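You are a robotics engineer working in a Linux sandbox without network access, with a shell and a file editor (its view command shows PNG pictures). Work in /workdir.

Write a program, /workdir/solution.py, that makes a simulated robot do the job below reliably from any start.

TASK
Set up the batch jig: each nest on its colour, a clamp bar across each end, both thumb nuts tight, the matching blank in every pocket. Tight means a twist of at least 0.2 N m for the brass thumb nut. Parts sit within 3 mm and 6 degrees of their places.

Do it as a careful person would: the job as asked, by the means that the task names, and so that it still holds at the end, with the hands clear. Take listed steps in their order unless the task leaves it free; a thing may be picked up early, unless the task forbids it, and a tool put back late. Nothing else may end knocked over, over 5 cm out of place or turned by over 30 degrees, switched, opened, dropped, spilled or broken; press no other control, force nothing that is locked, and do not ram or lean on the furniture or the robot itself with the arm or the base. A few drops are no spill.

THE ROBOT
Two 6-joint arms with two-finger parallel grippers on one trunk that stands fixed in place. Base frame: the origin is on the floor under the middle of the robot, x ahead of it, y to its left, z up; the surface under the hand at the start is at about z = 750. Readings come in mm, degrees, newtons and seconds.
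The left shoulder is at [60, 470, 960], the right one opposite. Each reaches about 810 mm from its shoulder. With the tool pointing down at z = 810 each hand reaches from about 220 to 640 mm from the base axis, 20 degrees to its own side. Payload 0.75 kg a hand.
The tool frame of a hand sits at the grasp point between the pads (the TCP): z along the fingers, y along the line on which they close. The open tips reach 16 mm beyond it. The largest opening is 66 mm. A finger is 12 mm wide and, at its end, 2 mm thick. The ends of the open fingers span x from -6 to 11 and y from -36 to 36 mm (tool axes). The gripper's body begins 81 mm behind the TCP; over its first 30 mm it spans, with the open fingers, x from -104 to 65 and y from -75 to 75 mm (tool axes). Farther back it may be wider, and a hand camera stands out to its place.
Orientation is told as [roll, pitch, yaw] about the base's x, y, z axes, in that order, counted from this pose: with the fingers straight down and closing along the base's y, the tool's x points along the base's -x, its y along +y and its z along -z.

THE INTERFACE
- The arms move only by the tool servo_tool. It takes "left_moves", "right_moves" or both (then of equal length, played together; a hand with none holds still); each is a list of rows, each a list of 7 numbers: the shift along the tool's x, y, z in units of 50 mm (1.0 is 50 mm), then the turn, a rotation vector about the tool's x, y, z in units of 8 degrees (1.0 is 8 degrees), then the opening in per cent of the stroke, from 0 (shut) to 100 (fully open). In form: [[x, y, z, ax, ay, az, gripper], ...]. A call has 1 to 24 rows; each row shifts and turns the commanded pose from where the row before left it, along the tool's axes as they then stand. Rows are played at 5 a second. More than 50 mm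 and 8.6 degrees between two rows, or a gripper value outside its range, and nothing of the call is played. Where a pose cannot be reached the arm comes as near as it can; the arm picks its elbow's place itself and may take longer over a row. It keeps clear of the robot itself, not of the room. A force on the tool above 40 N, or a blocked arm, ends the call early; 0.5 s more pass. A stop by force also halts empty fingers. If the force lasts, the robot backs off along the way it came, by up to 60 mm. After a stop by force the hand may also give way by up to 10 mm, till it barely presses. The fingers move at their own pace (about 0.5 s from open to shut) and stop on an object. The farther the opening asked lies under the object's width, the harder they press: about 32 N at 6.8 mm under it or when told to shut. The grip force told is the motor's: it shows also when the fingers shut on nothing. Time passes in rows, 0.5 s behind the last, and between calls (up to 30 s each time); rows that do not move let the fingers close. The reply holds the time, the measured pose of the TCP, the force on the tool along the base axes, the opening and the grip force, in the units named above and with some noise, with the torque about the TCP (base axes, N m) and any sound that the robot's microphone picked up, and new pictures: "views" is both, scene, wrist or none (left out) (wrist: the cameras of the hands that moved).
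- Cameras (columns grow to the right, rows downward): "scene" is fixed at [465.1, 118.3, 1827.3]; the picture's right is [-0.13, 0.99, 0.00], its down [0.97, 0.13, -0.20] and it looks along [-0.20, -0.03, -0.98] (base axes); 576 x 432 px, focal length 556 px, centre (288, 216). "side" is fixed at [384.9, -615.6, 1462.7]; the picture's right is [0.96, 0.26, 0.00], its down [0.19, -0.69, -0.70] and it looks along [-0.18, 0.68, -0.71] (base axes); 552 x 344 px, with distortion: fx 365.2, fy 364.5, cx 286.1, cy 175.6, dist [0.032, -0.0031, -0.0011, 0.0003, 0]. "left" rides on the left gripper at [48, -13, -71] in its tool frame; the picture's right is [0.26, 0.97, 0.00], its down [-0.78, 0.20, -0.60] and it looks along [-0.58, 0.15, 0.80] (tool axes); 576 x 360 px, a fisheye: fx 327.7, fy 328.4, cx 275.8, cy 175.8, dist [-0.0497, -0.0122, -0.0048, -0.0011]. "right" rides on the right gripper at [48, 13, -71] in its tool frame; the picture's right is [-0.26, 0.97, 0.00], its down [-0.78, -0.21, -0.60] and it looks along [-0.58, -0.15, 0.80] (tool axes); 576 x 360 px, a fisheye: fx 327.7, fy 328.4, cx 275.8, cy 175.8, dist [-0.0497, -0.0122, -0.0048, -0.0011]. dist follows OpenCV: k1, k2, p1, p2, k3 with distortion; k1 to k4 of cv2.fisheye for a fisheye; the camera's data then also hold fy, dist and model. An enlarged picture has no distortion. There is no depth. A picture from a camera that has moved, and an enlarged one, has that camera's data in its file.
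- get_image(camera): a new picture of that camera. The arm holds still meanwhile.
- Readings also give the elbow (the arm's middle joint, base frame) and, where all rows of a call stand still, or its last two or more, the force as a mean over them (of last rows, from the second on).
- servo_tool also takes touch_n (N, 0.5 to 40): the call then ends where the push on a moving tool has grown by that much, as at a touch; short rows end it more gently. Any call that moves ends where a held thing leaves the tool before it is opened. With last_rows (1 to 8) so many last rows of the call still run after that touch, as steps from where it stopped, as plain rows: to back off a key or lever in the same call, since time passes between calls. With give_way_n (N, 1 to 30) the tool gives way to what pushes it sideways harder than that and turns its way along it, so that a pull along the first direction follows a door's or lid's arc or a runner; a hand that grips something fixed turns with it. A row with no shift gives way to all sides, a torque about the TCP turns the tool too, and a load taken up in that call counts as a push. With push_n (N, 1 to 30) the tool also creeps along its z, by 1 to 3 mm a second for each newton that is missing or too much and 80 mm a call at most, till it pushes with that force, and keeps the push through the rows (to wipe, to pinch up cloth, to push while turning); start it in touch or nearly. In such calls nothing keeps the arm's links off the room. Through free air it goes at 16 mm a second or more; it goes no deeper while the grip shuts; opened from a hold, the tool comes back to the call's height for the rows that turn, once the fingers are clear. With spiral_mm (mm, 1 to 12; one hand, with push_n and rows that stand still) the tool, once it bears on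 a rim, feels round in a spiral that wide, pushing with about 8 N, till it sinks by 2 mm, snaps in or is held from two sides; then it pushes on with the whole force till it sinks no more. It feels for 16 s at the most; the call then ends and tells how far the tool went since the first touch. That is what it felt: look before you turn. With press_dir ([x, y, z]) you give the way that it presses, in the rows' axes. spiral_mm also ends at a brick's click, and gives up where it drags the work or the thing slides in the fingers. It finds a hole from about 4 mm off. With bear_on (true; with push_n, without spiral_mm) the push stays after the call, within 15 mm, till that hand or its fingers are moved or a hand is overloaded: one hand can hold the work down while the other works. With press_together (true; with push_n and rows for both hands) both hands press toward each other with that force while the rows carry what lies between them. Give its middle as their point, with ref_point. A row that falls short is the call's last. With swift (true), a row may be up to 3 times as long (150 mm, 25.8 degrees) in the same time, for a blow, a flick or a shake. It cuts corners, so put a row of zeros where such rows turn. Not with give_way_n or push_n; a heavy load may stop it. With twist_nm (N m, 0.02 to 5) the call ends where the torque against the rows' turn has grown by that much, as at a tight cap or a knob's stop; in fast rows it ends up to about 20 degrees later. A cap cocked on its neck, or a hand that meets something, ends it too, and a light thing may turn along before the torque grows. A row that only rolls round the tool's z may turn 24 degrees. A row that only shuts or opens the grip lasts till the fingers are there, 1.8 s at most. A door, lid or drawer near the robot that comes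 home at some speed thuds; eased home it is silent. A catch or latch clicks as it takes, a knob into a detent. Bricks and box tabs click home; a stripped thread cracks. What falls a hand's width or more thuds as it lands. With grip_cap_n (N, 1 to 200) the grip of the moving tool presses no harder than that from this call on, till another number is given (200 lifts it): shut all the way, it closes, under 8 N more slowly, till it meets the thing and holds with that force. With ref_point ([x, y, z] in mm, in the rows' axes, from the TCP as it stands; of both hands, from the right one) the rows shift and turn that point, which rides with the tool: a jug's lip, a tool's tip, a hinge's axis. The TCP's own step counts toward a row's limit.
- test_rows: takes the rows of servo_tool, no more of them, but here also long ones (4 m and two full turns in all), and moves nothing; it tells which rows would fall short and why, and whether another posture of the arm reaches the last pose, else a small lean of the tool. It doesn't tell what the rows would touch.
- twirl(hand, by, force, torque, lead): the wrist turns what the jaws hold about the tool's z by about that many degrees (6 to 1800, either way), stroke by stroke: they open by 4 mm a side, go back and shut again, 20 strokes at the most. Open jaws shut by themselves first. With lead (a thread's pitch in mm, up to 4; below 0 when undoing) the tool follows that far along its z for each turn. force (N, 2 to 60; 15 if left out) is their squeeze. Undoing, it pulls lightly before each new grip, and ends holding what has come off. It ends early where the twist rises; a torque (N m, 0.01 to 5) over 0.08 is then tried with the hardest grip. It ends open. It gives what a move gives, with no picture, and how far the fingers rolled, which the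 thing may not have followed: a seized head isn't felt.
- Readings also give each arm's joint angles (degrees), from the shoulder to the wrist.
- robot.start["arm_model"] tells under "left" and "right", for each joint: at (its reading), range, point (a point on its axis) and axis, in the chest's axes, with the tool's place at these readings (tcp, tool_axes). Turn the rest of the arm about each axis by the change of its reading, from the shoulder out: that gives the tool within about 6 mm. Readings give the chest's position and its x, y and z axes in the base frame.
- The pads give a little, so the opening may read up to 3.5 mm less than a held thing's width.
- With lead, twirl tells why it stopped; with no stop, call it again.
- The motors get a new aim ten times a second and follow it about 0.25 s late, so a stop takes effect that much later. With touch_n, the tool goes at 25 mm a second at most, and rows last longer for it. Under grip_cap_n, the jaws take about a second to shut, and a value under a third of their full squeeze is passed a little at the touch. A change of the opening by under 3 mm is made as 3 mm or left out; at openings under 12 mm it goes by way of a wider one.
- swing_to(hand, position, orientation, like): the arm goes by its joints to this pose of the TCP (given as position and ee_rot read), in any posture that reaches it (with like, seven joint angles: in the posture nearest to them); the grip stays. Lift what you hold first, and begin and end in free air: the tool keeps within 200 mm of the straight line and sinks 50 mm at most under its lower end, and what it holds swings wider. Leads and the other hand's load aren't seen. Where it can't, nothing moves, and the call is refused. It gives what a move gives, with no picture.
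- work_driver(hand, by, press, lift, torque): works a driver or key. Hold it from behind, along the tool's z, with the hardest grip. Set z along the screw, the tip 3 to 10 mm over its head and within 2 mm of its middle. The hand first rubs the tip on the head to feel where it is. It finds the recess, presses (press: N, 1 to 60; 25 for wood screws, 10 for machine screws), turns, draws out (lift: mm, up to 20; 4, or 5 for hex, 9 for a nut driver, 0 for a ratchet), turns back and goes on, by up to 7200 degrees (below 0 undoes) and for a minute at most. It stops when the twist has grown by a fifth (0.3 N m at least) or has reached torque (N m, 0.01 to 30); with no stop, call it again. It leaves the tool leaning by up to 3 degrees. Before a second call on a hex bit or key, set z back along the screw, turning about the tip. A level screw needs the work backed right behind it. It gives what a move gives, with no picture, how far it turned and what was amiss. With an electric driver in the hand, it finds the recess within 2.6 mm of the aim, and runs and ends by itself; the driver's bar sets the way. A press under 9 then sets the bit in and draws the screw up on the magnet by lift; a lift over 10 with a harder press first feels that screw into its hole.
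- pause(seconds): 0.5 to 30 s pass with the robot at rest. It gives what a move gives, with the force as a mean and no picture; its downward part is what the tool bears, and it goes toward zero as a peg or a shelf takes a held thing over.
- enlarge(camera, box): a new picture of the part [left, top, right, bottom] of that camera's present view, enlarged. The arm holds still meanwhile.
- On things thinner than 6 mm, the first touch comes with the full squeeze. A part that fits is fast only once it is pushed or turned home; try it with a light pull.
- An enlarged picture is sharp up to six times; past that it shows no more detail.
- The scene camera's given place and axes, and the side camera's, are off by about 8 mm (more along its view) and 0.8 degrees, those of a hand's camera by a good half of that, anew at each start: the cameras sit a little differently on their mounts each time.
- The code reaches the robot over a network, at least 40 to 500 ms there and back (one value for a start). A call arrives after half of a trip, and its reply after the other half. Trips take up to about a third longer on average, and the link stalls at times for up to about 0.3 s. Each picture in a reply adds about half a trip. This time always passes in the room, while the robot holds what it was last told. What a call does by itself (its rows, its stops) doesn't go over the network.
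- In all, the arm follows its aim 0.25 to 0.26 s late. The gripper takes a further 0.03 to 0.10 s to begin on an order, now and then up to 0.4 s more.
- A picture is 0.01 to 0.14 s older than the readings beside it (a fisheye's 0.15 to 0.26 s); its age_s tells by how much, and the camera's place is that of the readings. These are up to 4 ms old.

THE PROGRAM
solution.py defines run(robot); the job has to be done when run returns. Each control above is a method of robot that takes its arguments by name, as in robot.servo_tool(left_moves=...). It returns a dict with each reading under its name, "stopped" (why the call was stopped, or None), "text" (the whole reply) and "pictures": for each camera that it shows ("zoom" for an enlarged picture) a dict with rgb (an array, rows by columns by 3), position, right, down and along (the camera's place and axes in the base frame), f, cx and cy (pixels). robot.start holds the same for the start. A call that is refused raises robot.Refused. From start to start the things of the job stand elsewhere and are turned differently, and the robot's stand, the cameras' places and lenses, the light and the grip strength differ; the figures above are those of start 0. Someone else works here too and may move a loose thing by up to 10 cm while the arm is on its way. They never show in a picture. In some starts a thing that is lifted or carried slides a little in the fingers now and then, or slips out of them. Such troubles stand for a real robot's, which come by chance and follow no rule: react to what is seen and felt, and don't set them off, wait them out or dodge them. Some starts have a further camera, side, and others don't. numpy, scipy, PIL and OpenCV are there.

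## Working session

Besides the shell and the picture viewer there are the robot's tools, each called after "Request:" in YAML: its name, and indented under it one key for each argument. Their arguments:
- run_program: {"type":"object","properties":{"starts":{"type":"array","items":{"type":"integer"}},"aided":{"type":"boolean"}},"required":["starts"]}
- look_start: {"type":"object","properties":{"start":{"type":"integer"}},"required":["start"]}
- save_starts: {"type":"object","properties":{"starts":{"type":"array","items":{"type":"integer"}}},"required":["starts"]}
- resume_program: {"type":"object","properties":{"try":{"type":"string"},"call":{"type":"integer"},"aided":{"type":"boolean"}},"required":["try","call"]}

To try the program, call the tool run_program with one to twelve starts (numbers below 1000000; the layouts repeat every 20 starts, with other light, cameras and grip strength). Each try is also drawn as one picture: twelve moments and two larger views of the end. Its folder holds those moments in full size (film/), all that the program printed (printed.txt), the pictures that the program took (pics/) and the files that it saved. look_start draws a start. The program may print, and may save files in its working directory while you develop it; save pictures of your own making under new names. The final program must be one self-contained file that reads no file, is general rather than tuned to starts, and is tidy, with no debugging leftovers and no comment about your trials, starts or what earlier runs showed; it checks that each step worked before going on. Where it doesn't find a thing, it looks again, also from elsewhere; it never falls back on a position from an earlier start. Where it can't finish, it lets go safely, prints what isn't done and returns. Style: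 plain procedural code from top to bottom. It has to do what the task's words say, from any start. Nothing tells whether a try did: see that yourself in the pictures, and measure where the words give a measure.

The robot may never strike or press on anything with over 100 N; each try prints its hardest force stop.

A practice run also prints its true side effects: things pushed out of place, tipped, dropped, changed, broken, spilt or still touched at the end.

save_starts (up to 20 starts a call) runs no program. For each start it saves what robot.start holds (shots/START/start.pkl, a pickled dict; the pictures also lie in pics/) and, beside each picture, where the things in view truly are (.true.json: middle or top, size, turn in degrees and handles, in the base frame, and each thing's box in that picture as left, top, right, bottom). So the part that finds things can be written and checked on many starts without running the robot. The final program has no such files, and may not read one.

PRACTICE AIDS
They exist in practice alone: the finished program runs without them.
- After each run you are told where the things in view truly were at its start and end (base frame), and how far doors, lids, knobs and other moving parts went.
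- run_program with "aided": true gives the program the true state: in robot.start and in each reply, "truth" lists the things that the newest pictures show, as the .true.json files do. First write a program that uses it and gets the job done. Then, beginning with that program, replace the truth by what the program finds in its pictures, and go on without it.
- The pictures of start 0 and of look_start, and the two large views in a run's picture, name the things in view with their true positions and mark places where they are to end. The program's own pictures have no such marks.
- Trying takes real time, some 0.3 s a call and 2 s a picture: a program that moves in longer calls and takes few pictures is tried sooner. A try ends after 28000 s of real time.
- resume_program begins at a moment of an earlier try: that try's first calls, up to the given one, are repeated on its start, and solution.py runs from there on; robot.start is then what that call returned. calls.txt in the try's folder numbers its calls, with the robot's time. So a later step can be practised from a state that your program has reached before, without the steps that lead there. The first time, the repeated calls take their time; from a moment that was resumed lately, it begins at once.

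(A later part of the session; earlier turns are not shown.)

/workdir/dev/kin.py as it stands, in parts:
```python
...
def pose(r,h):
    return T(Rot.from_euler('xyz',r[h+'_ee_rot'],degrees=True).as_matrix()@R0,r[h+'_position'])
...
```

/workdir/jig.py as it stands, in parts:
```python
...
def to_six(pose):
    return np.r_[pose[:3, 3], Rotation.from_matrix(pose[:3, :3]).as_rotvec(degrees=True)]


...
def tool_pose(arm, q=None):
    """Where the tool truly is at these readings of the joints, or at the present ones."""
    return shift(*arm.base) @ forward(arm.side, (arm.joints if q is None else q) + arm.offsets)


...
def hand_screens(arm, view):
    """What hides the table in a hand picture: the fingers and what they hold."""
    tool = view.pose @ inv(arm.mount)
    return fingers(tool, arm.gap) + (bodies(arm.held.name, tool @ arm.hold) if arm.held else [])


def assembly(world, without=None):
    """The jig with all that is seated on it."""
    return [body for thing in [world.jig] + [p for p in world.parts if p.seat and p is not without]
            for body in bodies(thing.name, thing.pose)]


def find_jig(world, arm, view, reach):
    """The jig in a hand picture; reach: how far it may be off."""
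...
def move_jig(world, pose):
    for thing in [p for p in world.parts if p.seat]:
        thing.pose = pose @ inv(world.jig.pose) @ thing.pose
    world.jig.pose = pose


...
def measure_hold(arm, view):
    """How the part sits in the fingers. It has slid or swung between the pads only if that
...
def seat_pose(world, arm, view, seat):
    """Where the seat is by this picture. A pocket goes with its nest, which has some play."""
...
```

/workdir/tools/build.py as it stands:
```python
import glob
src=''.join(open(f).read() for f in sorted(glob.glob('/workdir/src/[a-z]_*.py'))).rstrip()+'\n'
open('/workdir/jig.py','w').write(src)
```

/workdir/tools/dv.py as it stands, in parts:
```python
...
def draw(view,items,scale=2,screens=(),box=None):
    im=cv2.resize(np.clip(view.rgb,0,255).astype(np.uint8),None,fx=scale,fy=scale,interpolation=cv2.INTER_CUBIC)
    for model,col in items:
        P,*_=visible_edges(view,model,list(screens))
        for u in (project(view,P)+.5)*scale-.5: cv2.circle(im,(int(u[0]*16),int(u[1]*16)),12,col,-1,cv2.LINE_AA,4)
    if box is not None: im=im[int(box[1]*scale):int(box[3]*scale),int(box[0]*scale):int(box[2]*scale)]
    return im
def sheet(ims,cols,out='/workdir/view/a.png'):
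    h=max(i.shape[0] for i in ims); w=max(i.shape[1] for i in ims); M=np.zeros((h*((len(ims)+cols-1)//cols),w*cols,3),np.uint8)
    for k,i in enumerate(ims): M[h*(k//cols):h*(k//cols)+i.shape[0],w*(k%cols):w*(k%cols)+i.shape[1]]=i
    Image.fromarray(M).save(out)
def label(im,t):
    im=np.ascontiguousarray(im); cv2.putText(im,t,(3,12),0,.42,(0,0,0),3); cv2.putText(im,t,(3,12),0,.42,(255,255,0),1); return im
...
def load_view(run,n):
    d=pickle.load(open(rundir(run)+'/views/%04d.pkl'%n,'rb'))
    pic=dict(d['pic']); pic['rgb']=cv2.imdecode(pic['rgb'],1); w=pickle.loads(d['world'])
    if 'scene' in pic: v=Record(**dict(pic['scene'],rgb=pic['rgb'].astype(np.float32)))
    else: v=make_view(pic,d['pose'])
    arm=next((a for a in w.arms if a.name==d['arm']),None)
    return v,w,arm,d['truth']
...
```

Request:
run_program:
  starts: [5,13,18,2]
  aided: true

```text
start 5: the program ran to its end; ended at 380 s after 267 calls; force stops 0; side effects: none; picture: runs/031_start5/film.png
truly, at the start (base frame, mm): jig plate middle [540.0, 40.0, 771.0], turned -90.0 degrees; red nest middle [528.0, 290.0, 755.0], turned 1.0 degrees; brass seal middle [546.0, -190.0, 762.0], turned 145.0 degrees; brass seal middle [415.0, 142.0, 762.0], turned -108.0 degrees; brass seal middle [467.0, -175.0, 762.0], turned 37.0 degrees; blue nest middle [502.0, 377.0, 755.0], turned 176.0 degrees; aluminium cube middle [415.0, -17.0, 762.0], turned -13.0 degrees; aluminium cube middle [439.0, -274.0, 762.0], turned -36.0 degrees; aluminium cube middle [413.0, 57.0, 762.0], turned -11.0 degrees; green nest middle [511.0, 209.0, 755.0], turned -1.0 degrees; copper hexagon middle [583.0, -486.0, 762.0], turned 24.0 degrees; copper hexagon middle [399.0, -95.0, 762.0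], turned 166.0 degrees; copper hexagon middle [494.0, -246.0, 762.0], turned -3.0 degrees; clamp bar middle [526.0, -332.0, 755.0], turned -5.0 degrees; clamp bar middle [465.0, -388.0, 755.0], turned -179.0 degrees; brass thumb nut middle [414.0, -174.0, 760.0], turned -156.0 degrees
truly, at the end (base frame, mm): jig plate middle [540.0, 40.0, 771.0], turned -90.0 degrees; red nest middle [495.0, 40.0, 769.0], turned 90.0 degrees; brass seal middle [496.0, -7.0, 776.0], turned 174.0 degrees; brass seal middle [496.0, 39.0, 776.0], turned 35.0 degrees; brass seal middle [495.0, 86.0, 776.0], turned 9.0 degrees; blue nest middle [502.0, 377.0, 755.0], turned 176.0 degrees; aluminium cube middle [415.0, -17.0, 762.0], turned -13.0 degrees; aluminium cube middle [439.0, -274.0, 762.0], turned -36.0 degrees; aluminium cube middle [413.0, 57.0, 762.0], turned -11.0 degrees; green nest middle [511.0, 209.0, 755.0], turned -1.0 degrees; copper hexagon middle [583.0, -486.0, 762.0], turned 24.0 degrees; copper hexagon middle [399.0, -95.0, 762.0], turned 166.0 degrees; copper hexagon middle [494.0, -246.0, 762.0], turned -3.0 degrees; clamp bar middle [526.0, -332.0, 755.0], turned -5.0 degrees; clamp bar middle [465.0, -388.0, 755.0], turned -179.0 degrees; brass thumb nut middle [414.0, -174.0, 760.0], turned -156.0 degrees
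 266  380.2 END done 16/16 real 519s cpu 26s

start 13: the program ran to its end; ended at 265 s after 226 calls; force stops 0; side effects: none; picture: runs/031_start13/film.png
truly, at the start (base frame, mm): jig plate middle [440.0, 90.0, 771.0], turned -90.0 degrees; red nest middle [405.0, 323.0, 755.0], turned 0.0 degrees; brass seal middle [318.0, 192.0, 762.0], turned 24.0 degrees; brass seal middle [329.0, -121.0, 762.0], turned 106.0 degrees; brass seal middle [310.0, 20.0, 762.0], turned 130.0 degrees; blue nest middle [426.0, 408.0, 755.0], turned -8.0 degrees; aluminium cube middle [324.0, -222.0, 762.0], turned 94.0 degrees; aluminium cube middle [495.0, -112.0, 762.0], turned -103.0 degrees; aluminium cube middle [507.0, -352.0, 762.0], turned 45.0 degrees; green nest middle [442.0, 251.0, 755.0], turned 2.0 degrees; copper hexagon middle [389.0, -104.0, 762.0], turned -128.0 degrees; copper hexagon middle [321.0, -35.0, 762.0], turned -159.0 degrees; copper hexagon middle [388.0, -165.0, 762.0], turned 125.0 degrees; clamp bar middle [457.0, -242.0, 755.0], turned 3.0 degrees; clamp bar middle [378.0, -387.0, 755.0], turned -82.0 degrees; brass thumb nut middle [482.0, -189.0, 760.0], turned 84.0 degrees
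truly, at the end (base frame, mm): jig plate middle [440.0, 90.0, 771.0], turned -90.0 degrees; red nest middle [395.0, 90.0, 769.0], turned -90.0 degrees; brass seal middle [396.0, 43.0, 776.0], turned 25.0 degrees; brass seal middle [395.0, 137.0, 776.0], turned -89.0 degrees; brass seal middle [395.0, 89.0, 776.0], turned -7.0 degrees; blue nest middle [426.0, 408.0, 755.0], turned -8.0 degrees; aluminium cube middle [324.0, -222.0, 762.0], turned 94.0 degrees; aluminium cube middle [495.0, -112.0, 762.0], turned -103.0 degrees; aluminium cube middle [507.0, -352.0, 762.0], turned 45.0 degrees; green nest middle [442.0, 251.0, 755.0], turned 2.0 degrees; copper hexagon middle [389.0, -104.0, 762.0], turned -128.0 degrees; copper hexagon middle [321.0, -35.0, 762.0], turned -159.0 degrees; copper hexagon middle [388.0, -165.0, 762.0], turned 125.0 degrees; clamp bar middle [457.0, -242.0, 755.0], turned 3.0 degrees; clamp bar middle [378.0, -387.0, 755.0], turned -82.0 degrees; brass thumb nut middle [482.0, -189.0, 760.0], turned 84.0 degrees
 226  264.7 END done 16/16 real 429s cpu 23s

start 18: the program ran to its end; ended at 342 s after 271 calls; force stops 0; side effects: none; picture: runs/031_start18/film.png
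truly, at the start (base frame, mm): jig plate middle [440.0, 140.0, 771.0], turned -90.0 degrees; red nest middle [421.0, 378.0, 755.0], turned -6.0 degrees; brass seal middle [373.0, -25.0, 762.0], turned 96.0 degrees; brass seal middle [300.0, -207.0, 762.0], turned -108.0 degrees; brass seal middle [504.0, -54.0, 762.0], turned 169.0 degrees; blue nest middle [428.0, 451.0, 755.0], turned 2.0 degrees; aluminium cube middle [358.0, -347.0, 762.0], turned 104.0 degrees; aluminium cube middle [313.0, 3.0, 762.0], turned -139.0 degrees; aluminium cube middle [311.0, 217.0, 762.0], turned 56.0 degrees; green nest middle [390.0, 308.0, 755.0], turned -1.0 degrees; copper hexagon middle [356.0, -83.0, 762.0], turned -172.0 degrees; copper hexagon middle [334.0, -295.0, 762.0], turned -167.0 degrees; copper hexagon middle [482.0, -127.0, 762.0], turned -100.0 degrees; clamp bar middle [466.0, -199.0, 755.0], turned 0.0 degrees; clamp bar middle [361.0, -145.0, 755.0], turned -10.0 degrees; brass thumb nut middle [315.0, 65.0, 760.0], turned 82.0 degrees
truly, at the end (base frame, mm): jig plate middle [440.0, 140.0, 771.0], turned -90.0 degrees; red nest middle [395.0, 140.0, 769.0], turned -90.0 degrees; brass seal middle [395.0, 187.0, 777.0], turned -81.0 degrees; brass seal middle [396.0, 93.0, 776.0], turned 126.0 degrees; brass seal middle [395.0, 139.0, 777.0], turned -44.0 degrees; blue nest middle [428.0, 451.0, 755.0], turned 2.0 degrees; aluminium cube middle [358.0, -347.0, 762.0], turned 104.0 degrees; aluminium cube middle [313.0, 3.0, 762.0], turned -139.0 degrees; aluminium cube middle [311.0, 217.0, 762.0], turned 56.0 degrees; green nest middle [390.0, 308.0, 755.0], turned -1.0 degrees; copper hexagon middle [356.0, -83.0, 762.0], turned -172.0 degrees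; copper hexagon middle [334.0, -295.0, 762.0], turned -167.0 degrees; copper hexagon middle [482.0, -127.0, 762.0], turned -100.0 degrees; clamp bar middle [466.0, -199.0, 755.0], turned 0.0 degrees; clamp bar middle [361.0, -145.0, 755.0], turned -10.0 degrees; brass thumb nut middle [315.0, 65.0, 760.0], turned 82.0 degrees
 271  342.4 END done 16/16 real 564s cpu 26s

start 2: the program ran to its end; ended at 371 s after 278 calls; force stops 0; side effects: none; picture: runs/031_start2/film.png
truly, at the start (base frame, mm): jig plate middle [490.0, 190.0, 771.0], turned -90.0 degrees; red nest middle [472.0, 430.0, 755.0], turned 7.0 degrees; brass seal middle [356.0, 162.0, 762.0], turned -42.0 degrees; brass seal middle [415.0, -126.0, 762.0], turned -73.0 degrees; brass seal middle [485.0, -41.0, 762.0], turned 176.0 degrees; blue nest middle [468.0, 509.0, 755.0], turned -6.0 degrees; aluminium cube middle [429.0, -42.0, 762.0], turned 129.0 degrees; aluminium cube middle [480.0, -251.0, 762.0], turned 135.0 degrees; aluminium cube middle [363.0, 211.0, 762.0], turned -178.0 degrees; green nest middle [458.0, 349.0, 755.0], turned 2.0 degrees; copper hexagon middle [531.0, -43.0, 762.0], turned 94.0 degrees; copper hexagon middle [500.0, 14.0, 762.0], turned 37.0 degrees; copper hexagon middle [526.0, -277.0, 762.0], turned 96.0 degrees; clamp bar middle [519.0, -119.0, 755.0], turned -2.0 degrees; clamp bar middle [472.0, -182.0, 755.0], turned -8.0 degrees; brass thumb nut middle [380.0, 67.0, 760.0], turned -103.0 degrees
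truly, at the end (base frame, mm): jig plate middle [490.0, 190.0, 771.0], turned -90.0 degrees; red nest middle [446.0, 189.0, 769.0], turned 90.0 degrees; brass seal middle [445.0, 189.0, 776.0], turned -106.0 degrees; brass seal middle [446.0, 236.0, 777.0], turned 55.0 degrees; brass seal middle [446.0, 142.0, 776.0], turned 111.0 degrees; blue nest middle [468.0, 509.0, 755.0], turned -6.0 degrees; aluminium cube middle [429.0, -42.0, 762.0], turned 129.0 degrees; aluminium cube middle [480.0, -251.0, 762.0], turned 135.0 degrees; aluminium cube middle [363.0, 211.0, 762.0], turned -178.0 degrees; green nest middle [458.0, 349.0, 755.0], turned 2.0 degrees; copper hexagon middle [531.0, -43.0, 762.0], turned 94.0 degrees; copper hexagon middle [500.0, 14.0, 762.0], turned 37.0 degrees; copper hexagon middle [526.0, -277.0, 762.0], turned 96.0 degrees; clamp bar middle [519.0, -119.0, 755.0], turned -2.0 degrees; clamp bar middle [472.0, -182.0, 755.0], turned -8.0 degrees; brass thumb nut middle [380.0, 67.0, 760.0], turned -103.0 degrees
 276  371.0 END done 16/16 real 511s cpu 31s
```

```bash
cd /workdir; for s in 5 13 18 2; do echo == $s; grep -E "BEFORE|AFTER|push_in|twist_home|GLIDE|glide|TROUBLE|STOPPED|SOUND|REFUSED|seat_sighting|feel_for|plan ->" runs/031_start$s/log.txt | cut -c1-220; done
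```

```text
== 5
  67  101.7 plan -> red nest SEAT [  0. -45.] cost 0.53 | ('left', -16, 0) q [ 41.  57.  52.  13.  60. 126.] 
  81  130.4     glide -> 13 rows, off [-0.   0.2 -0.5  0.3  0.7 -0.6] gap 40.5 
 106  157.7   seat_sighting -> red nest score 0.90 share 0.91 lie [-0.38  0.15 -0.17 -0.22 -0.19  0.11] IN true [495.0, 40.0] z764.0 yaw 90.0 tilt 0 
 106  157.7 plan -> seal SEAT [ 47. -45.] cost 0.51 | ('right', 16, 0) q [ 47.  60.  44.   2.  60. -18.] 
 108  160.8       REFUSED swing_to {'hand': 'left', 'position': [179.6, 539.0, 1066.4], 'orientation': [-0.2, -1.9, 30.0], 'like': [-30.4, -43.8, 0.0, 124.6, 0.3, 97.3, -0.3]} it found no way there; nothing moved
 120  179.4     glide -> 8 rows, off [-0.2 -0.3  0.8 -0.3 -0.4  0.1] gap 26.4 
 141  201.5       BEFORE true [495.0, -7.0] z770.0 yaw 173.0 tilt 1 [497.78   0.6  800.6 ]
 143  206.1       AFTER true [496.0, -6.0] z764.0 yaw 174.0 tilt 0 [498.88   1.8  793.43]
 143  206.1     twist_home -> taken 
 144  207.8   push_in -> True z -1.8 
 149  213.1   seat_sighting -> seal score 0.76 share 0.77 lie [-0.4   0.57 -0.42  0.13  0.62 -0.44] IN true [495.0, -6.0] z764.0 yaw 174.0 tilt 0 
 149  213.1 plan -> seal SEAT [  0. -45.] cost 0.13 | ('left', -8, 0) q [ 43.  60.  43.   4.  70. 148.] 
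 165  240.1     glide -> 21 rows, off [-0.  -0.6  1.4 -0.1 -0.5 -0.3] gap 26.4 
 186  271.6         STOPPED servo_tool stopped in row 3 (left hand): it sank and bears again, or is held from two sides; the commanded pose is now the measured one
 186  271.6     feel_for_pocket -> moved [ 0.03 -0.62  0.  ] 
 187  271.6       BEFORE true [496.0, 39.0] z768.0 yaw 33.0 tilt 1 [496.61  50.98 795.44]
 189  276.5       AFTER true [496.0, 39.0] z764.0 yaw 35.0 tilt 0 [497.72  47.89 789.83]
 189  276.5     twist_home -> taken 
 190  278.2   push_in -> True z -2.5 
 195  283.6   seat_sighting -> seal score 0.87 share 0.88 lie [-1.04 -0.4  -1.04  0.49  1.4  -0.14] IN true [496.0, 39.0] z764.0 yaw 35.0 tilt 0 
 195  283.6 plan -> seal STAGE [412.4 109.4 750. ] h-105.0 t0.0 cost 2.97 | ('right', -29, 0) q [ 57.  61.  50.  11.  43. 151.] 
 210  308.3     glide -> 12 rows, off [ 0.  -0.9  1.5  0.8 -0.2 -1. ] gap 26.4 
 220  319.6 plan -> seal SEAT [-47. -45.] cost 0.00 | ('left', 0, 0) q [ 42.  59.  46.  -1.  75. 148.] 
 237  343.9     glide -> 7 rows, off [ 0.3 -0.6  0.9  0.1 -0.4 -0.6] gap 26.5 
 253  360.3       BEFORE true [496.0, 86.0] z768.0 yaw 6.0 tilt 2 [497.74  96.14 794.75]
 255  364.9       AFTER true [496.0, 86.0] z764.0 yaw 9.0 tilt 1 [497.94  95.35 789.94]
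 255  364.9     twist_home -> taken 
 256  366.5   push_in -> True z -1.9 
 261  371.5   seat_sighting -> seal score 0.87 share 0.88 lie [-1.16 -0.45 -0.83  0.34  1.1  -0.43] IN true [495.0, 86.0] z764.0 yaw 9.0 tilt 1 
== 13
  71   91.9 plan -> red nest SEAT [  0. -45.] cost 0.00 | ('left', 0, 0) q [ 48.  44.  77.   2.  60. -42.] 
  84  108.6     glide -> 13 rows, off [-0.1 -0.1  0.4  0.1  0.2  0.3] gap 40.6 
 102  122.9   seat_sighting -> red nest score 0.90 share 0.91 lie [ 0.04  0.09  0.   -0.12  0.1  -0.12] IN true [395.0, 90.0] z764.0 yaw -90.0 tilt 0 
 102  122.9 plan -> seal SEAT [ 47. -45.] cost 0.00 | ('left', 0, 0) q [ 51.  50.  64.   1.  67. -83.] 
 114  135.9     glide -> 8 rows, off [-0.2 -0.1  0.7 -0.  -0.  -0.1] gap 26.2 
 142  156.6       BEFORE true [395.0, 43.0] z769.0 yaw 27.0 tilt 0 [395.77  26.23 795.08]
 144  160.5       AFTER true [396.0, 42.0] z764.0 yaw 24.0 tilt 0 [396.66  26.17 788.69]
 144  160.5     twist_home -> taken 
 145  161.4   push_in -> True z -1.7 
 150  165.8   seat_sighting -> seal score 0.89 share 0.90 lie [-0.1   0.36  0.37 -0.89  0.    0.25] IN true [396.0, 43.0] z764.0 yaw 24.0 tilt 0 
 150  165.8 plan -> seal SEAT [  0. -45.] cost 0.00 | ('left', 0, 0) q [ 48.  42.  78.   1.  60. 108.] 
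 161  181.2     glide -> 32 rows, off [ 0.2  0.9 -0.3  0.3 -0.  -0.7] gap 26.2 
 174  206.5         STOPPED servo_tool stopped in row 3 (left hand): it sank and bears again, or is held from two sides; the commanded pose is now the measured one
 174  206.5     feel_for_pocket -> moved [-1.55  1.97  0.  ] 
 175  206.5       BEFORE true [394.0, 91.0] z768.0 yaw -6.0 tilt 2 [399.9   81.6  794.86]
 177  210.4       AFTER true [395.0, 89.0] z764.0 yaw -7.0 tilt 1 [401.15  79.74 789.77]
 177  210.4     twist_home -> taken 
 178  211.3   push_in -> True z -1.9 
 183  215.1   seat_sighting -> seal score 0.83 share 0.84 lie [-0.27  0.06  0.69  0.29  1.41 -1.16] IN true [395.0, 90.0] z764.0 yaw -7.0 tilt 1 
 183  215.1 plan -> seal SEAT [-47. -45.] cost 1.06 | ('left', 23, 0) q [ 50.  48.  69. -13.  82. 145.] 
 198  233.3     glide -> 23 rows, off [ 0.3  0.9  0.3 -0.1 -0.8 -0.5] gap 26.6 
 212  249.3         STOPPED servo_tool stopped in row 3 (left hand): it sank and bears again, or is held from two sides; the commanded pose is now the measured one
 212  249.3     feel_for_pocket -> moved [-0.3   1.47  0.  ] 
 213  249.3       BEFORE true [395.0, 137.0] z766.0 yaw -99.0 tilt 0 [398.93 120.65 796.45]
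 215  253.2       AFTER true [395.0, 137.0] z764.0 yaw -90.0 tilt 1 [399.42 119.02 791.72]
 215  253.2     twist_home -> taken 
 216  254.1   push_in -> True z -3.2 
 221  258.1   seat_sighting -> seal score 0.85 share 0.86 lie [-2.22 -0.42 -1.41  0.16  0.39  0.41] IN true [395.0, 137.0] z764.0 yaw -89.0 tilt 0 
== 18
  64   83.5 plan -> red nest SEAT [  0. -45.] cost 0.00 | ('left', 0, 0) q [ 44.  38.  88.   3.  54. -45.] 
  77  107.5     glide -> 13 rows, off [-0.3 -0.6  1.  -0.1 -0.3  0.6] gap 40.5 
  95  122.5   seat_sighting -> red nest score 0.92 share 0.94 lie [ 0.22 -0.56 -0.07 -0.06 -0.02  0.07] IN true [395.0, 140.0] z764.0 yaw -90.0 tilt 0 
  95  122.5 plan -> seal SEAT [-47. -45.] cost 0.09 | ('left', 0, 0) q [ 39.  32.  98.   4.  51. -65.] 
 110  144.4     glide -> 28 rows, off [ 0.3  0.7 -0.5 -0.1  0.1  0.5] gap 26.4 
 123  160.8         STOPPED servo_tool stopped in row 3 (left hand): it sank and bears again, or is held from two sides; the commanded pose is now the measured one
 123  160.8     feel_for_pocket -> moved [ 0.72 -0.62  0.  ] 
 124  160.8       BEFORE true [395.0, 186.0] z766.0 yaw -100.0 tilt 5 [398.33 196.13 792.86]
 126  164.9       AFTER true [396.0, 186.0] z764.0 yaw -82.0 tilt 3 [397.38 191.72 789.94]
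 126  164.9     twist_home -> taken 
 127  166.0   push_in -> True z -1.1 
 132  170.4   seat_sighting -> seal score 0.90 share 0.91 lie [-0.17 -0.15  2.27 -0.77  3.43 -0.31] IN true [395.0, 186.0] z764.0 yaw -81.0 tilt 4 
 132  170.4 plan -> seal SEAT [  0. -45.] cost 2.51 | ('left', 29, 0) q [ 51.  52.  63. -14.  89. 146.] 
 145  187.5     glide -> 20 rows, off [ 0.2  1.3 -0.9 -0.2 -0.3 -0.5] gap 26.4 
 172  227.2     feel_for_pocket -> moved [6.97 8.66 0.  ] 
 173  228.1   push_in -> False z 9.3 
 201  266.8         STOPPED servo_tool stopped in row 3 (left hand): it sank and bears again, or is held from two sides; the commanded pose is now the measured one
 201  266.8     feel_for_pocket -> moved [0.41 0.76 0.  ] 
 202  266.8       BEFORE true [396.0, 139.0] z767.0 yaw -51.0 tilt 4 [400.59 147.78 795.46]
 204  270.9       AFTER true [396.0, 139.0] z764.0 yaw -45.0 tilt 4 [400.23 146.71 792.59]
 204  270.9     twist_home -> taken 
 205  272.0   push_in -> True z -0.6 
 210  276.2   seat_sighting -> seal score 0.85 share 0.86 lie [-1.44 -0.27  0.11 -0.48  2.83 -0.16] IN true [395.0, 139.0] z764.0 yaw -45.0 tilt 4 
 210  276.2 plan -> seal SEAT [ 47. -45.] cost 1.05 | ('right', 23, 0) q [60. 59. 48. -2. 50. -1.] 
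 226  297.9     glide -> 17 rows, off [-0.2 -0.5  1.3  0.3 -0.2 -0.6] gap 26.4 
 258  325.2       BEFORE true [395.0, 92.0] z771.0 yaw 133.0 tilt 1 [399.22 104.41 800.82]
 260  329.3       AFTER true [396.0, 94.0] z764.0 yaw 126.0 tilt 1 [401.05 107.49 793.31]
 260  329.3     twist_home -> taken 
 261  330.4   push_in -> True z -1.4 
 266  334.8   seat_sighting -> seal score 0.88 share 0.89 lie [ 0.71 -0.65  1.54 -1.   -0.87  0.59] IN true [396.0, 93.0] z764.0 yaw 126.0 tilt 1 
== 2
  66   93.5 plan -> red nest SEAT [  0. -45.] cost 0.00 | ('left', 0, 0) q [ 36.  38.  89.  -1.  52. 126.] 
  79  119.3     glide -> 12 rows, off [ 0.2 -0.4  0.5 -0.2  0.1 -0.2] gap 40.6 
 103  145.1   seat_sighting -> red nest score 0.91 share 0.93 lie [-0.82 -0.44  0.13  0.32 -0.49  0.08] IN true [445.0, 190.0] z764.0 yaw 90.0 tilt 0 
 103  145.1 plan -> seal SEAT [-47. -45.] cost 0.00 | ('left', 0, 0) q [ 32.  33.  95.  -1.  51. -73.] 
 107  149.8     TROUBLE in locate : the seal is not where it was
 123  160.1 plan -> seal SEAT [  0. -45.] cost 0.02 | ('left', 0, 0) q [  37.   37.   88.   -1.   54. -114.] 
 133  183.2     glide -> 9 rows, off [ 0.5 -0.5  0.5  0.   0.1  0.8] gap 26.5 
 159  208.8       BEFORE true [446.0, 190.0] z770.0 yaw -100.0 tilt 2 [456.25 202.49 796.97]
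 161  213.2       AFTER true [445.0, 189.0] z764.0 yaw -106.0 tilt 0 [456.29 202.3  789.86]
 161  213.2     twist_home -> taken 
 162  214.7   push_in -> True z -2.6 
 167  220.2   seat_sighting -> seal score 0.85 share 0.86 lie [ 0.75 -0.37 -1.68  1.19  0.2   0.97] IN true [445.0, 189.0] z764.0 yaw -106.0 tilt 0 
 167  220.2 plan -> seal SEAT [ 47. -45.] cost 1.86 | ('left', -23, 0) q [ 32.  36.  94.  29.  40. 101.] 
 183  238.4       REFUSED swing_to {'hand': 'left', 'position': [449.7, 145.4, 865.8], 'orientation': [-3.0, 23.5, 88.1], 'like': [32.7, 27.9, 0.0, 91.8, 25.1, 48.0, 106.4]} it found no way there; nothing moved
 183  238.4         REFUSED swing_to {'hand': 'left', 'position': [477.3, 49.4, 848.8], 'orientation': [0.3, -18.1, -64.8], 'like': [43.1, 43.7, 0.0, 65.2, 7.8, 54.4, -25.3]} it found no way there; nothing moved
 187  246.6   travel -> NO GLIDE seal [  53.   61.   40.  -10.   59. -157.] -> [ 32.  31.  93.  26.  46. 105.] 
 198  268.6         STOPPED servo_tool stopped in row 3 (left hand): it sank and bears again, or is held from two sides; the commanded pose is now the measured one
 198  268.6     feel_for_pocket -> moved [0.25 0.74 0.  ] 
 199  268.6       BEFORE true [446.0, 143.0] z764.0 yaw 118.0 tilt 3 [458.59 165.5  792.11]
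 201  273.1       AFTER true [446.0, 142.0] z764.0 yaw 110.0 tilt 0 [458.91 163.76 789.67]
 201  273.1     twist_home -> taken 
 202  274.6   push_in -> True z -2.2 
 207  280.0   seat_sighting -> seal score 0.85 share 0.86 lie [-0.2   0.64  1.63  0.69  1.37  0.07] IN true [446.0, 142.0] z764.0 yaw 111.0 tilt 1 
 207  280.0 plan -> seal STAGE [382.9  -4.7 750. ] h15.0 t0.0 cost 2.57 | ('right', 0, 0) q [55. 52. 62.  3. 66. 44.] 
 222  303.1     glide -> 14 rows, off [-0.2 -0.5  0.8 -0.2 -0.1 -0.5] gap 26.3 
 231  312.5 plan -> seal SEAT [-47. -45.] cost 0.06 | ('left', 0, 0) q [ 32.  34.  95.  -1.  51. -29.] 
 246  335.7     glide -> 20 rows, off [ 0.3  0.9 -0.6 -0.2  0.1  0.6] gap 26.5 
 263  351.7       BEFORE true [446.0, 236.0] z767.0 yaw 59.0 tilt 0 [459.76 247.56 792.62]
 265  356.2       AFTER true [446.0, 236.0] z764.0 yaw 54.0 tilt 1 [460.38 247.04 790.21]
 265  356.2     twist_home -> taken 
 266  357.6   push_in -> True z -0.2 
 271  363.4   seat_sighting -> seal score 0.87 share 0.88 lie [-0.07 -0.28  1.84 -0.81  0.37  0.23] IN true [446.0, 236.0] z764.0 yaw 55.0 tilt 1 
```

```bash
cd /workdir; sed -n '/^ 132/,/^ 210/p' runs/031_start18/log.txt | cut -c1-200; grep calibrate runs/031*/log.txt
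```

```text
 132  170.4   find_jig -> reach 0 share 0.86 n 677 moved [-0.45  0.43 -0.34 -0.51  0.06 -0.03] 
 132  170.4   seat_sighting -> seal score 0.90 share 0.91 lie [-0.17 -0.15  2.27 -0.77  3.43 -0.31] IN true [395.0, 186.0] z764.0 yaw -81.0 tilt 4 
 132  170.4 insert -> done (26 calls 0.6s)
 132  170.4 plan  
 132  170.4 plan -> seal SEAT [  0. -45.] cost 2.51 | ('left', 29, 0) q [ 51.  52.  63. -14.  89. 146.] 
 132  170.4 pick seal [507.  -37.5 750. ] h-48.7 t0.0 ('left', 29, 0) q [49. 64. 43.  3. 45.  2.]
 137  176.0   locate -> True [508.1 -39.8 751.5] h-48.7 t1.0 true [504.0, -54.0] z750.0 yaw 169.0 tilt 0 
 140  179.1   approach -> miss [ 0.32 -1.22 -0.05  0.09 -0.12  0.09] 
 141  179.9   lower -> short -1.92 drift [0.05 1.05] F [-0.6, -0.8, 0.6] 
 144  182.8 pick -> True gap 26.4 (12 calls 0.1s)
 144  182.8 insert  
 145  187.5     glide -> 20 rows, off [ 0.2  1.3 -0.9 -0.2 -0.3 -0.5] gap 26.4 
 149  190.4   measure_hold -> change [ 1.19  0.17 -0.45 -0.13  0.88 -0.07] share 0.86 gap 26.4 true [397.0, 135.0] z817.0 yaw -52.0 tilt 2 
 149  190.4   find_jig -> reach 0 share 0.93 n 240 moved [ 0.45  0.02  0.16  0.03  0.08 -0.07] 
 153  194.5   approach -> miss [ 0.07 -0.06  0.05  0.06  0.15  0.08] 
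 155  195.7   measure_hold -> change [ 0.1   0.06 -0.15  0.03  0.18 -0.04] share 0.45 gap 26.4 true [395.0, 140.0] z776.0 yaw -52.0 tilt 1 
 155  195.7   find_jig -> reach 0 share 0.72 n 330 moved [0.59 0.07 0.11 0.06 0.17 0.05] 
 155  195.7   sideways -> 2.26 [ 2.19  0.48 11.55  0.09 -0.17 -0.03] 
 157  198.0   approach -> miss [ 0.4  -0.03 -0.33  0.24 -0.26 -0.15] 
 159  199.2   measure_hold -> change [-0.36 -0.08  0.34  0.04 -0.15  0.03] share 0.50 gap 26.4 true [395.0, 137.0] z779.0 yaw -52.0 tilt 1 
 159  199.2   find_jig -> reach 0 share 0.63 n 321 moved [-4.38 -0.06 -0.11  0.08  0.02  0.04] 
 159  199.2   sideways -> 6.05 [-6.24 -0.09 15.71 -0.14 -1.07  0.04] 
 161  201.5   approach -> miss [ 0.49  0.59 -0.52  0.01 -0.08  0.2 ] 
 163  202.6   measure_hold -> change [-0.15 -0.    0.06  0.01  0.07  0.03] share 0.39 gap 26.4 true [395.0, 143.0] z777.0 yaw -52.0 tilt 1 
 163  202.6   find_jig -> reach 0 share 0.61 n 325 moved [-1.9   0.06 -0.15  0.17 -1.41  0.2 ] 
 163  202.6   sideways -> 3.35 [-3.66  0.63 13.98  0.23 -0.85 -0.05] 
 167  207.0   approach -> miss [-0.08 -0.47  0.44 -0.17  0.14  0.25] 
 169  208.1   measure_hold -> change [ 0.05 -0.01 -0.05 -0.02  0.09  0.  ] share 0.22 gap 26.4 true [396.0, 147.0] z776.0 yaw -52.0 tilt 1 
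 169  208.1   find_jig -> reach 0 share 0.68 n 330 moved [ 3.08  0.22 -0.01 -0.15  0.62 -0.14] 
 169  208.1   sideways -> 5.24 [ 5.03 -0.22 12.61  0.13  1.02 -0.13] 
 170  209.5     lower -> short 3.74 drift [0.61 0.09] F [-5.8, 5.3, 8.8] 
 171  210.3     lower -> short 7.56 drift [ 0.1  -0.33] F [-6.6, 5.1, 13.5] 
 172  227.2       play_rows -> q5 145 M 0.08 at [406.7 159.5 802.3] gap 26.4 F [-3.8, 3.4, 2.3] {'push_n': 4, 'spiral_mm': 3, 'press_dir': [0.49892635032417165, -0.005208008414177792, 0.86662874034996
 172  227.2     feel_for_pocket -> moved [6.97 8.66 0.  ] 
 173  228.1     lower -> short 10.78 drift [ 0.8  -0.15] F [-1.1, -1.4, 17.2] 
 173  228.1   push_in -> False z 9.3 
 177  231.1   measure_hold -> change [ 0.53 -0.02 -0.2  -0.39  0.27 -0.09] share 0.31 gap 26.4 true [402.0, 151.0] z779.0 yaw -51.0 tilt 1 
 177  231.1   find_jig -> reach 0 share 0.74 n 304 moved [ 2.95 -0.23 -0.21 -0.2   0.72 -0.11] 
 179  233.5   approach -> miss [ 0.09 -0.79  0.55  0.06  0.06 -0.03] 
 181  234.6   measure_hold -> change [-0.05  0.02  0.14  0.07 -0.18  0.09] share 0.42 gap 26.4 true [394.0, 140.0] z776.0 yaw -51.0 tilt 2 
 181  234.6   find_jig -> reach 0 share 0.71 n 323 moved [ 0.07  0.02  0.12  0.06 -0.    0.06] 
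 181  234.6   sideways -> 2.36 [ 1.89  1.3  11.44  0.62 -0.59  0.3 ] 
 185  238.8   approach -> miss [-0.23 -0.53  0.   -0.17  0.22 -0.27] 
 187  239.9   measure_hold -> change [ 0.02  0.01 -0.    0.03 -0.01 -0.03] share 0.41 gap 26.4 true [394.0, 140.0] z776.0 yaw -51.0 tilt 2 
 187  239.9   find_jig -> reach 0 share 0.70 n 323 moved [ 0.03  0.08 -0.01 -0.03 -0.05  0.02] 
 187  239.9   sideways -> 2.74 [ 2.37  1.19 11.49  0.36 -0.56  0.3 ] 
 189  242.2   approach -> miss [ 0.16 -0.09 -0.28 -0.12 -0.08  0.18] 
 191  243.3   measure_hold -> change [-0.23 -0.01  0.22  0.15 -0.08  0.01] share 0.49 gap 26.4 true [395.0, 139.0] z779.0 yaw -52.0 tilt 1 
 191  243.3   find_jig -> reach 0 share 0.69 n 324 moved [-3.62  0.13  0.06  0.15 -0.65  0.04] 
 191  243.3   sideways -> 5.35 [-5.62 -0.05 15.02  0.23 -1.38  0.07] 
 195  247.5   approach -> miss [ 0.33  0.05 -0.35  0.09 -0.07  0.03] 
 197  248.7   measure_hold -> change [ 0.12 -0.01 -0.27 -0.25  0.21 -0.08] share 0.34 gap 26.4 true [395.0, 144.0] z778.0 yaw -51.0 tilt 0 
 197  248.7   find_jig -> reach 0 share 0.56 n 329 moved [ 2.48 -0.26 -0.1  -0.45  2.18  0.4 ] 
 197  248.7   find_jig -> reach 20 share 0.29 n 447 moved [-14.91 -19.39   1.86  -7.95  -2.96  -0.91] 
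 197  248.7   sideways -> 5.62 [ 5.92  0.05 12.26 -0.7   2.82  0.15] 
 198  250.5     lower -> short 2.28 drift [ 0.57 -0.97] F [-5.3, 6.4, 7.8] 
 199  251.3     lower -> short 6.11 drift [ 0.1  -0.53] F [-7.0, 5.7, 10.0] 
 200  252.2     lower -> short 6.11 drift [-0.  -0.1] F [-5.3, 3.6, 12.1] 
 201  266.8         STOPPED servo_tool stopped in row 3 (left hand): it sank and bears again, or is held from two sides; the commanded pose is now the measured one
 201  266.8       play_rows -> q5 146 M 0.04 at [400.6 147.8 795.5] gap 26.4 F [-1.6, 1.7, -0.7] {'push_n': 4, 'spiral_mm': 3, 'press_dir': [0.5377251667190002, -0.014042816024604074, 0.84300322917241
 201  266.8     feel_for_pocket -> moved [0.41 0.76 0.  ] 
 202  266.8       BEFORE true [396.0, 139.0] z767.0 yaw -51.0 tilt 4 [400.59 147.78 795.46]
 203  270.9       play_rows -> q5 146 M -0.12 at [400.2 146.7 792.6] gap 26.4 F [-6.7, 7.2, 12.6] {'push_n': 14, 'press_dir': [0.5366150111103664, -0.02299621259853794, 0.8435137841536109], 'ref_point
 204  270.9       AFTER true [396.0, 139.0] z764.0 yaw -45.0 tilt 4 [400.23 146.71 792.59]
 204  270.9     twist_home -> taken 
 205  272.0     lower -> short 0.86 drift [-0.01  0.15] F [1.7, -4.6, 7.6] 
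 205  272.0   push_in -> True z -0.6 
 210  276.2   find_jig -> reach 0 share 0.71 n 505 moved [ 1.03 -0.08 -0.21  0.32 -1.37 -0.64] 
runs/031_start13/log.txt:  41   45.6   calibrate -> left off [ 0.97 -0.19 -0.01 -1.69 -0.31  0.8 ] base [  4.76 -12.48  -1.54] mount [ 0.17 -2.42 -1.16  0.29 -0.11 -0.09] (25 calls 5.5s)
runs/031_start13/log.txt:  67   82.1   calibrate -> right off [ 0.88  0.36 -0.07 -3.84  0.49  0.51] base [ 4.3  -9.8   0.49] mount [-1.26  2.29 -3.66 -0.08 -0.11  0.39] (26 calls 5.7s)
runs/031_start18/log.txt:  38   49.2   calibrate -> left off [ 0.94 -0.13  0.12 -3.19 -0.64 -0.63] base [ 2.09 11.7  -1.64] mount [ 1.76  5.7   3.39 -0.53 -0.12 -0.35] (25 calls 5.3s)
runs/031_start18/log.txt:  64   83.5   calibrate -> right off [-0.35 -0.23 -0.53  2.15  0.73  0.13] base [ 6.55 11.14 -0.74] mount [-0.74 -0.64 -1.9  -0.18 -0.05  0.31] (26 calls 5.8s)
runs/031_start2/log.txt:  40   55.5   calibrate -> left off [-0.22 -0.31  0.08  0.51  1.12  0.68] base [15.35 13.76 -1.78] mount [ 2.33  1.77  0.96  0.09 -0.09  0.18] (25 calls 5.6s)
runs/031_start2/log.txt:  66   93.5   calibrate -> right off [ 0.47  0.28  0.4  -2.82  0.17 -3.9 ] base [12.43 18.4   2.15] mount [-3.39  3.61 -7.31  0.05  0.27  0.54] (26 calls 5.7s)
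runs/031_start5/log.txt:  41   59.7   calibrate -> left off [-0.16  0.1  -0.01  0.91  0.89 -1.47] base [5.88 7.94 1.23] mount [-1.58  4.71  5.53  0.17 -0.24  0.09] (25 calls 5.5s)
runs/031_start5/log.txt:  67  101.7   calibrate -> right off [-1.1  -0.13  0.41  3.32 -0.75  1.34] base [2.45 6.01 3.52] mount [-1.4  -0.94  0.42  0.16 -0.12  0.04] (26 calls 5.6s)
```

```bash
cd /workdir; cat > tools/an49.py <<'E'
from dv import *
run=sys.argv[1]; ims=[]
for n in map(int,sys.argv[2:]):
    v,w,arm,truth=load_view(run,n)
    sc=hand_screens(arm,v); f=find_jig(w,arm,v,0)
    print(n,f.share,f.count,np.sqrt(np.diag(f.spread)),to_six(inv(w.jig.pose)@f.pose))
    move_jig(w,f.pose)
    ims.append(label(draw(v,[(assembly(w),(0,255,255))],1.5,sc),str(n)))
sheet(ims,2)
E
python tools/an49.py 031_start18 149 155 159 163
```

```text
149 0.9328773515814172 239 [0.21 0.05 0.21 0.12 0.19 0.09] [ 0.47  0.02  0.18  0.03  0.07 -0.07]
155 0.7185482545663319 329 [0.12 0.03 0.08 0.06 0.07 0.05] [0.59 0.07 0.11 0.06 0.16 0.06]
159 0.6287177054344671 325 [0.15 0.03 0.08 0.07 0.09 0.05] [-4.36 -0.05 -0.12  0.08 -0.    0.04]
163 0.6089745907134659 327 [0.15 0.03 0.08 0.07 0.07 0.06] [-1.89  0.06 -0.15  0.17 -1.41  0.19]
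```

View /workdir/view/a.png

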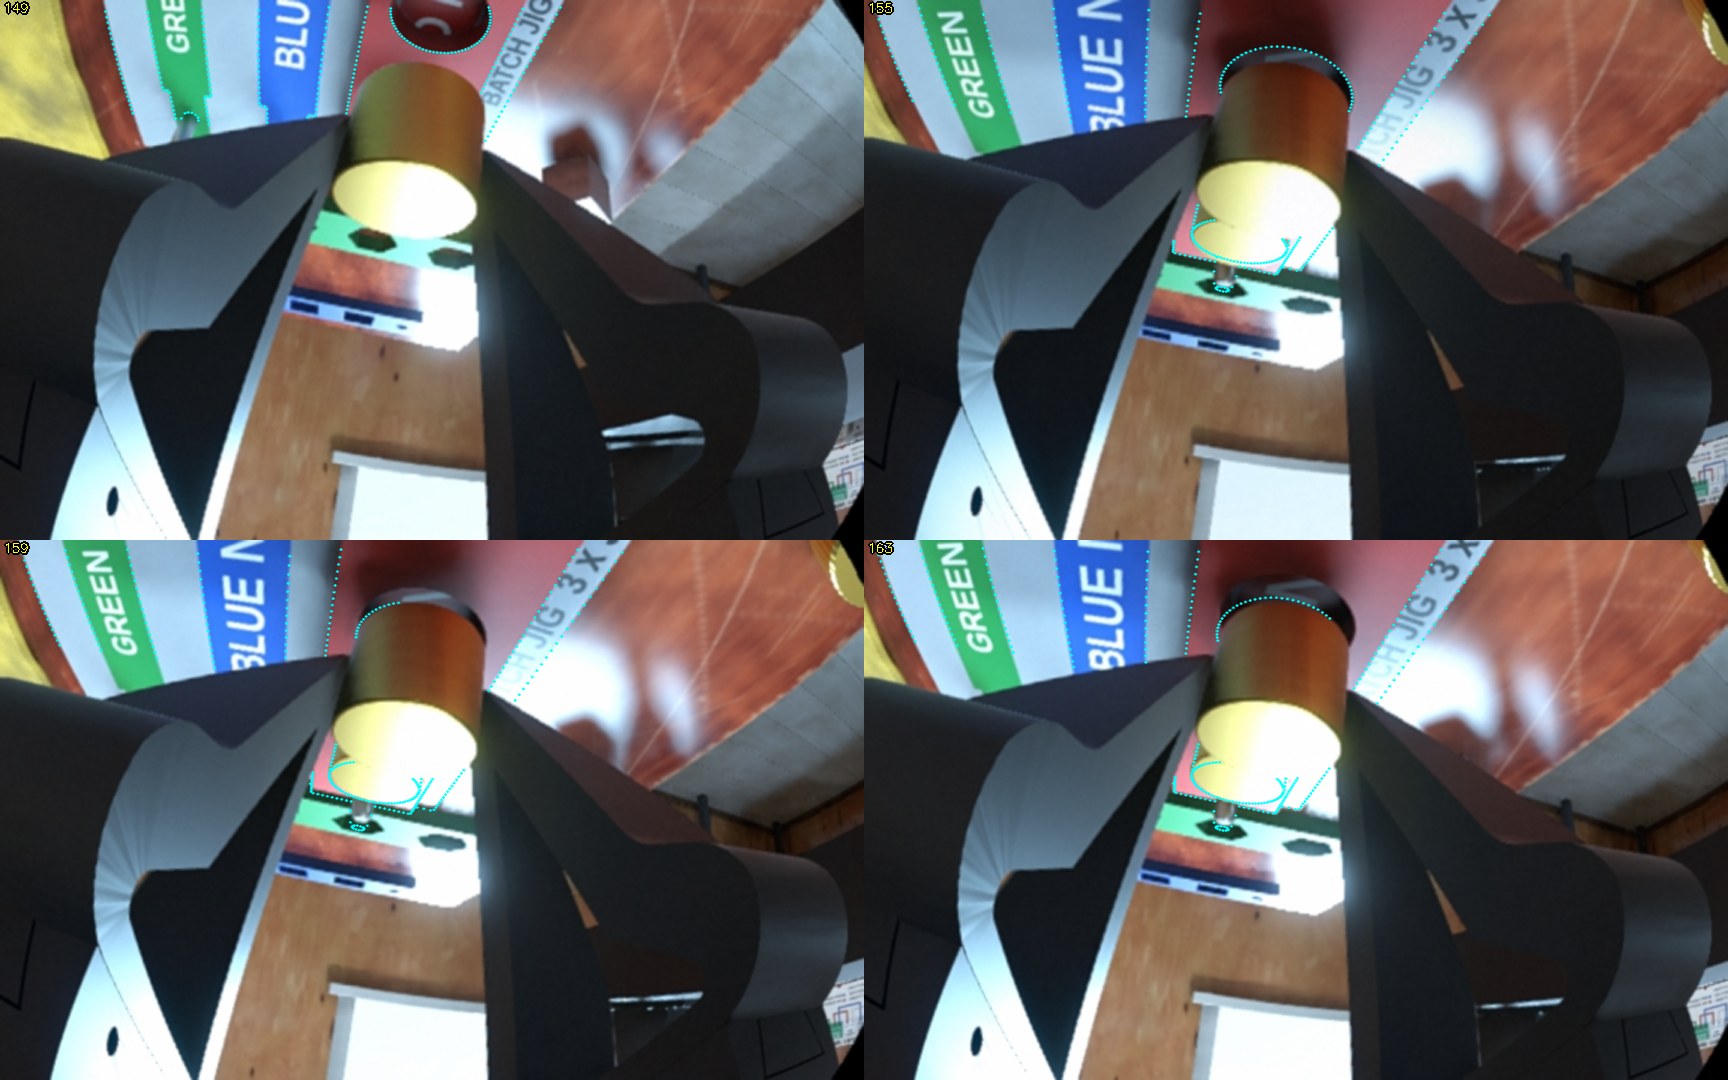

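```bash
cd /workdir; cat > tools/an50.py <<'E'
from dv import *
run=sys.argv[1]; ims=[]
for n in map(int,sys.argv[2:]):
    v,w,arm,truth=load_view(run,n)
    seat=[s for s in w.seats if s.name=='seal' and s.pose[0,3]==0][0]
    measure_hold(arm,v)
    p=seat_pose(w,arm,v,seat)
    print(n,'jig',to_six(w.jig.pose),'seat by jig',(w.jig.pose@seat.pose)[:3,3],'by nest',p[:3,3],'held',(tool_pose(arm)@arm.hold)[:3,3], to_six(inv(arm.taken)@arm.hold))
E
python tools/an50.py 031_start18 149 155 159 163
```

```text
149 jig [444.26 153.69 750.42  -0.27  -0.01 -90.08] seat by jig [399.3  153.8  764.55] by nest [399.33 153.56 764.85] held [400.8  148.95 817.55] [ 1.19  0.17 -0.45 -0.13  0.88 -0.07]
155 jig [444.33 153.1  750.53  -0.09   0.08 -90.03] seat by jig [399.35 153.12 764.62] by nest [399.42 152.8  764.94] held [398.96 155.01 776.48] [ 1.28  0.24 -0.6  -0.1   1.06 -0.1 ]
159 jig [444.27 157.48 750.42  -0.02   0.03 -89.98] seat by jig [399.28 157.46 764.44] by nest [399.18 157.89 763.69] held [399.27 151.85 779.48] [ 0.93  0.16 -0.25 -0.06  0.91 -0.07]
163 jig [444.33 159.38 750.27  -0.99  -1.21 -89.78] seat by jig [399.3  159.55 764.16] by nest [399.22 160.27 763.49] held [398.56 156.99 777.56] [ 0.78  0.16 -0.19 -0.05  0.98 -0.04]
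```

```bash
cd /workdir; cat tools/calls.py; python tools/calls.py 031_start18 145 172 left
```

```text
from dv import *
run,a,b,h=sys.argv[1],int(sys.argv[2]),int(sys.argv[3]),sys.argv[4]
C=pickle.load(open(rundir(run)+'/calls.pkl','rb'))
arm=Record(name=h,side=-1 if h=='left' else 1)
for n,name,k,r in C:
    if a<=n<=b and h+'_position' in r:
        note(arm,r); aim=np.delete(k['like'],2) if 'like' in k else None
        print(n,name[:5],r['clock'],r[h+'_position'],arm.joints,'aim-q',(aim-arm.joints) if aim is not None else '',r[h+'_wrist_force'])
145 servo 187.5 [394.2, 136.6, 861.7] [ 51.21  47.2   58.83 -15.14  98.09 143.52] aim-q  [3.9, -4.7, -2.0]
146 swing 188.3 [392.4, 136.4, 861.7] [ 51.03  46.93  59.18 -14.24  97.94 143.56] aim-q [-0.39 -2.4  -0.01  0.02 -0.04  0.11] [3.0, -5.0, -2.4]
147 swing 189.3 [394.7, 133.8, 846.2] [ 50.99  47.35  60.96 -14.09  94.   144.28] aim-q [-0.35 -0.6  -0.03 -0.02  0.09  0.58] [-0.2, -0.8, 0.6]
148 pause 190.4 [394.1, 134.0, 845.2] [ 50.96  47.41  61.05 -13.9   93.97 144.57] aim-q  [0.2, -0.6, -0.1]
150 swing 191.8 [397.5, 133.8, 836.4] [ 50.51  49.05  59.72 -13.56  94.04 144.63] aim-q [-0.35 -0.73 -0.89 -0.01 -0.07  0.08] [-3.2, 4.4, -0.7]
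151 swing 192.7 [395.1, 136.8, 806.4] [ 50.73  51.87  60.77 -14.07  91.58 145.96] aim-q [ 0.43 -0.42 -0.22 -0.49  0.29  0.4 ] [0.3, -0.3, 0.5]
152 swing 193.6 [393.4, 136.8, 822.4] [ 50.75  50.7   59.93 -13.76  94.16 145.  ] aim-q [-0.37 -2.36 -1.01 -0.06  0.26 -0.35] [0.2, -0.6, -2.2]
153 swing 194.5 [392.9, 137.7, 806.8] [ 50.98  51.78  61.07 -14.34  91.92 145.82] aim-q [ 0.4  -0.32 -0.42 -0.46  0.4   0.49] [0.0, -0.5, -0.1]
154 pause 195.7 [392.5, 138.9, 804.1] [ 51.03  52.22  60.97 -14.61  92.13 146.06] aim-q  [-1.0, 2.5, -0.7]
156 swing 197.1 [397.7, 138.5, 824.2] [ 50.85  50.96  59.35 -15.33  94.6  144.85] aim-q [-0.34 -2.25 -1.1  -0.41  0.38 -0.07] [-0.5, 0.6, -2.7]
157 swing 198.0 [393.0, 136.3, 807.1] [ 51.27  52.38  60.05 -14.82  92.83 146.24] aim-q [ 0.24 -0.55 -0.07  0.1   0.05  0.19] [0.3, -0.5, 0.2]
158 pause 199.2 [392.6, 136.1, 806.7] [ 51.31  52.4   60.1  -14.8   92.77 146.3 ] aim-q  [0.6, -0.5, 0.0]
160 swing 200.6 [395.1, 134.7, 826.2] [ 51.29  49.47  61.3  -15.05  92.38 145.32] aim-q [ 0.2  -2.39  0.16 -0.41  0.18 -0.51] [4.4, -3.6, -2.4]
161 swing 201.5 [391.9, 141.9, 805.8] [ 50.77  50.73  63.25 -14.38  90.44 145.98] aim-q [-0.28 -0.51 -0.08 -0.07  0.01  0.48] [1.0, 0.3, -0.1]
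162 pause 202.6 [391.9, 141.8, 804.9] [ 50.76  50.86  63.2  -14.34  90.39 146.08] aim-q  [0.3, 0.3, -0.8]
164 swing 204.2 [394.9, 141.0, 824.2] [ 50.71  48.5   63.5  -14.76  91.03 145.12] aim-q [ 0.44 -2.5  -0.13 -0.48 -0.08 -0.26] [2.1, -2.4, -2.9]
165 swing 205.1 [391.5, 144.6, 805.6] [ 50.59  49.49  65.46 -14.38  88.53 146.3 ] aim-q [-0.45 -0.34 -0.38  0.13  0.3   0.22] [0.1, -0.8, -0.2]
166 swing 206.0 [393.7, 144.0, 822.1] [ 50.53  48.15  64.62 -14.62  90.39 144.9 ] aim-q [ 0.42 -2.06 -1.43 -0.46  0.7  -0.17] [-0.1, -0.3, -2.2]
167 swing 207.0 [392.9, 145.7, 805.1] [ 50.21  49.65  65.2  -14.    88.67 145.74] aim-q [-0.26 -0.4  -0.29 -0.08  0.31  0.63] [0.9, -0.7, 0.1]
168 pause 208.1 [393.1, 145.9, 804.4] [ 50.18  49.72  65.23 -14.02  88.58 145.74] aim-q  [0.2, -1.4, 0.5]
170 swing 209.5 [393.7, 146.0, 801.5] [ 50.25  51.33  63.15 -14.33  90.58 146.29] aim-q [ 0.15  0.26 -0.97  0.03 -0.31  0.28] [-5.8, 5.3, 8.8]
171 swing 210.3 [393.8, 145.7, 801.3] [ 50.33  51.5   62.91 -14.49  90.78 146.36] aim-q [ 0.07  0.48 -0.69  0.19 -0.92  0.35] [-6.6, 5.1, 13.5]
172 servo 227.2 [399.8, 148.9, 801.3] [ 49.66  51.71  62.47 -14.85  90.72 144.91] aim-q  [-3.8, 3.4, 2.3]
```

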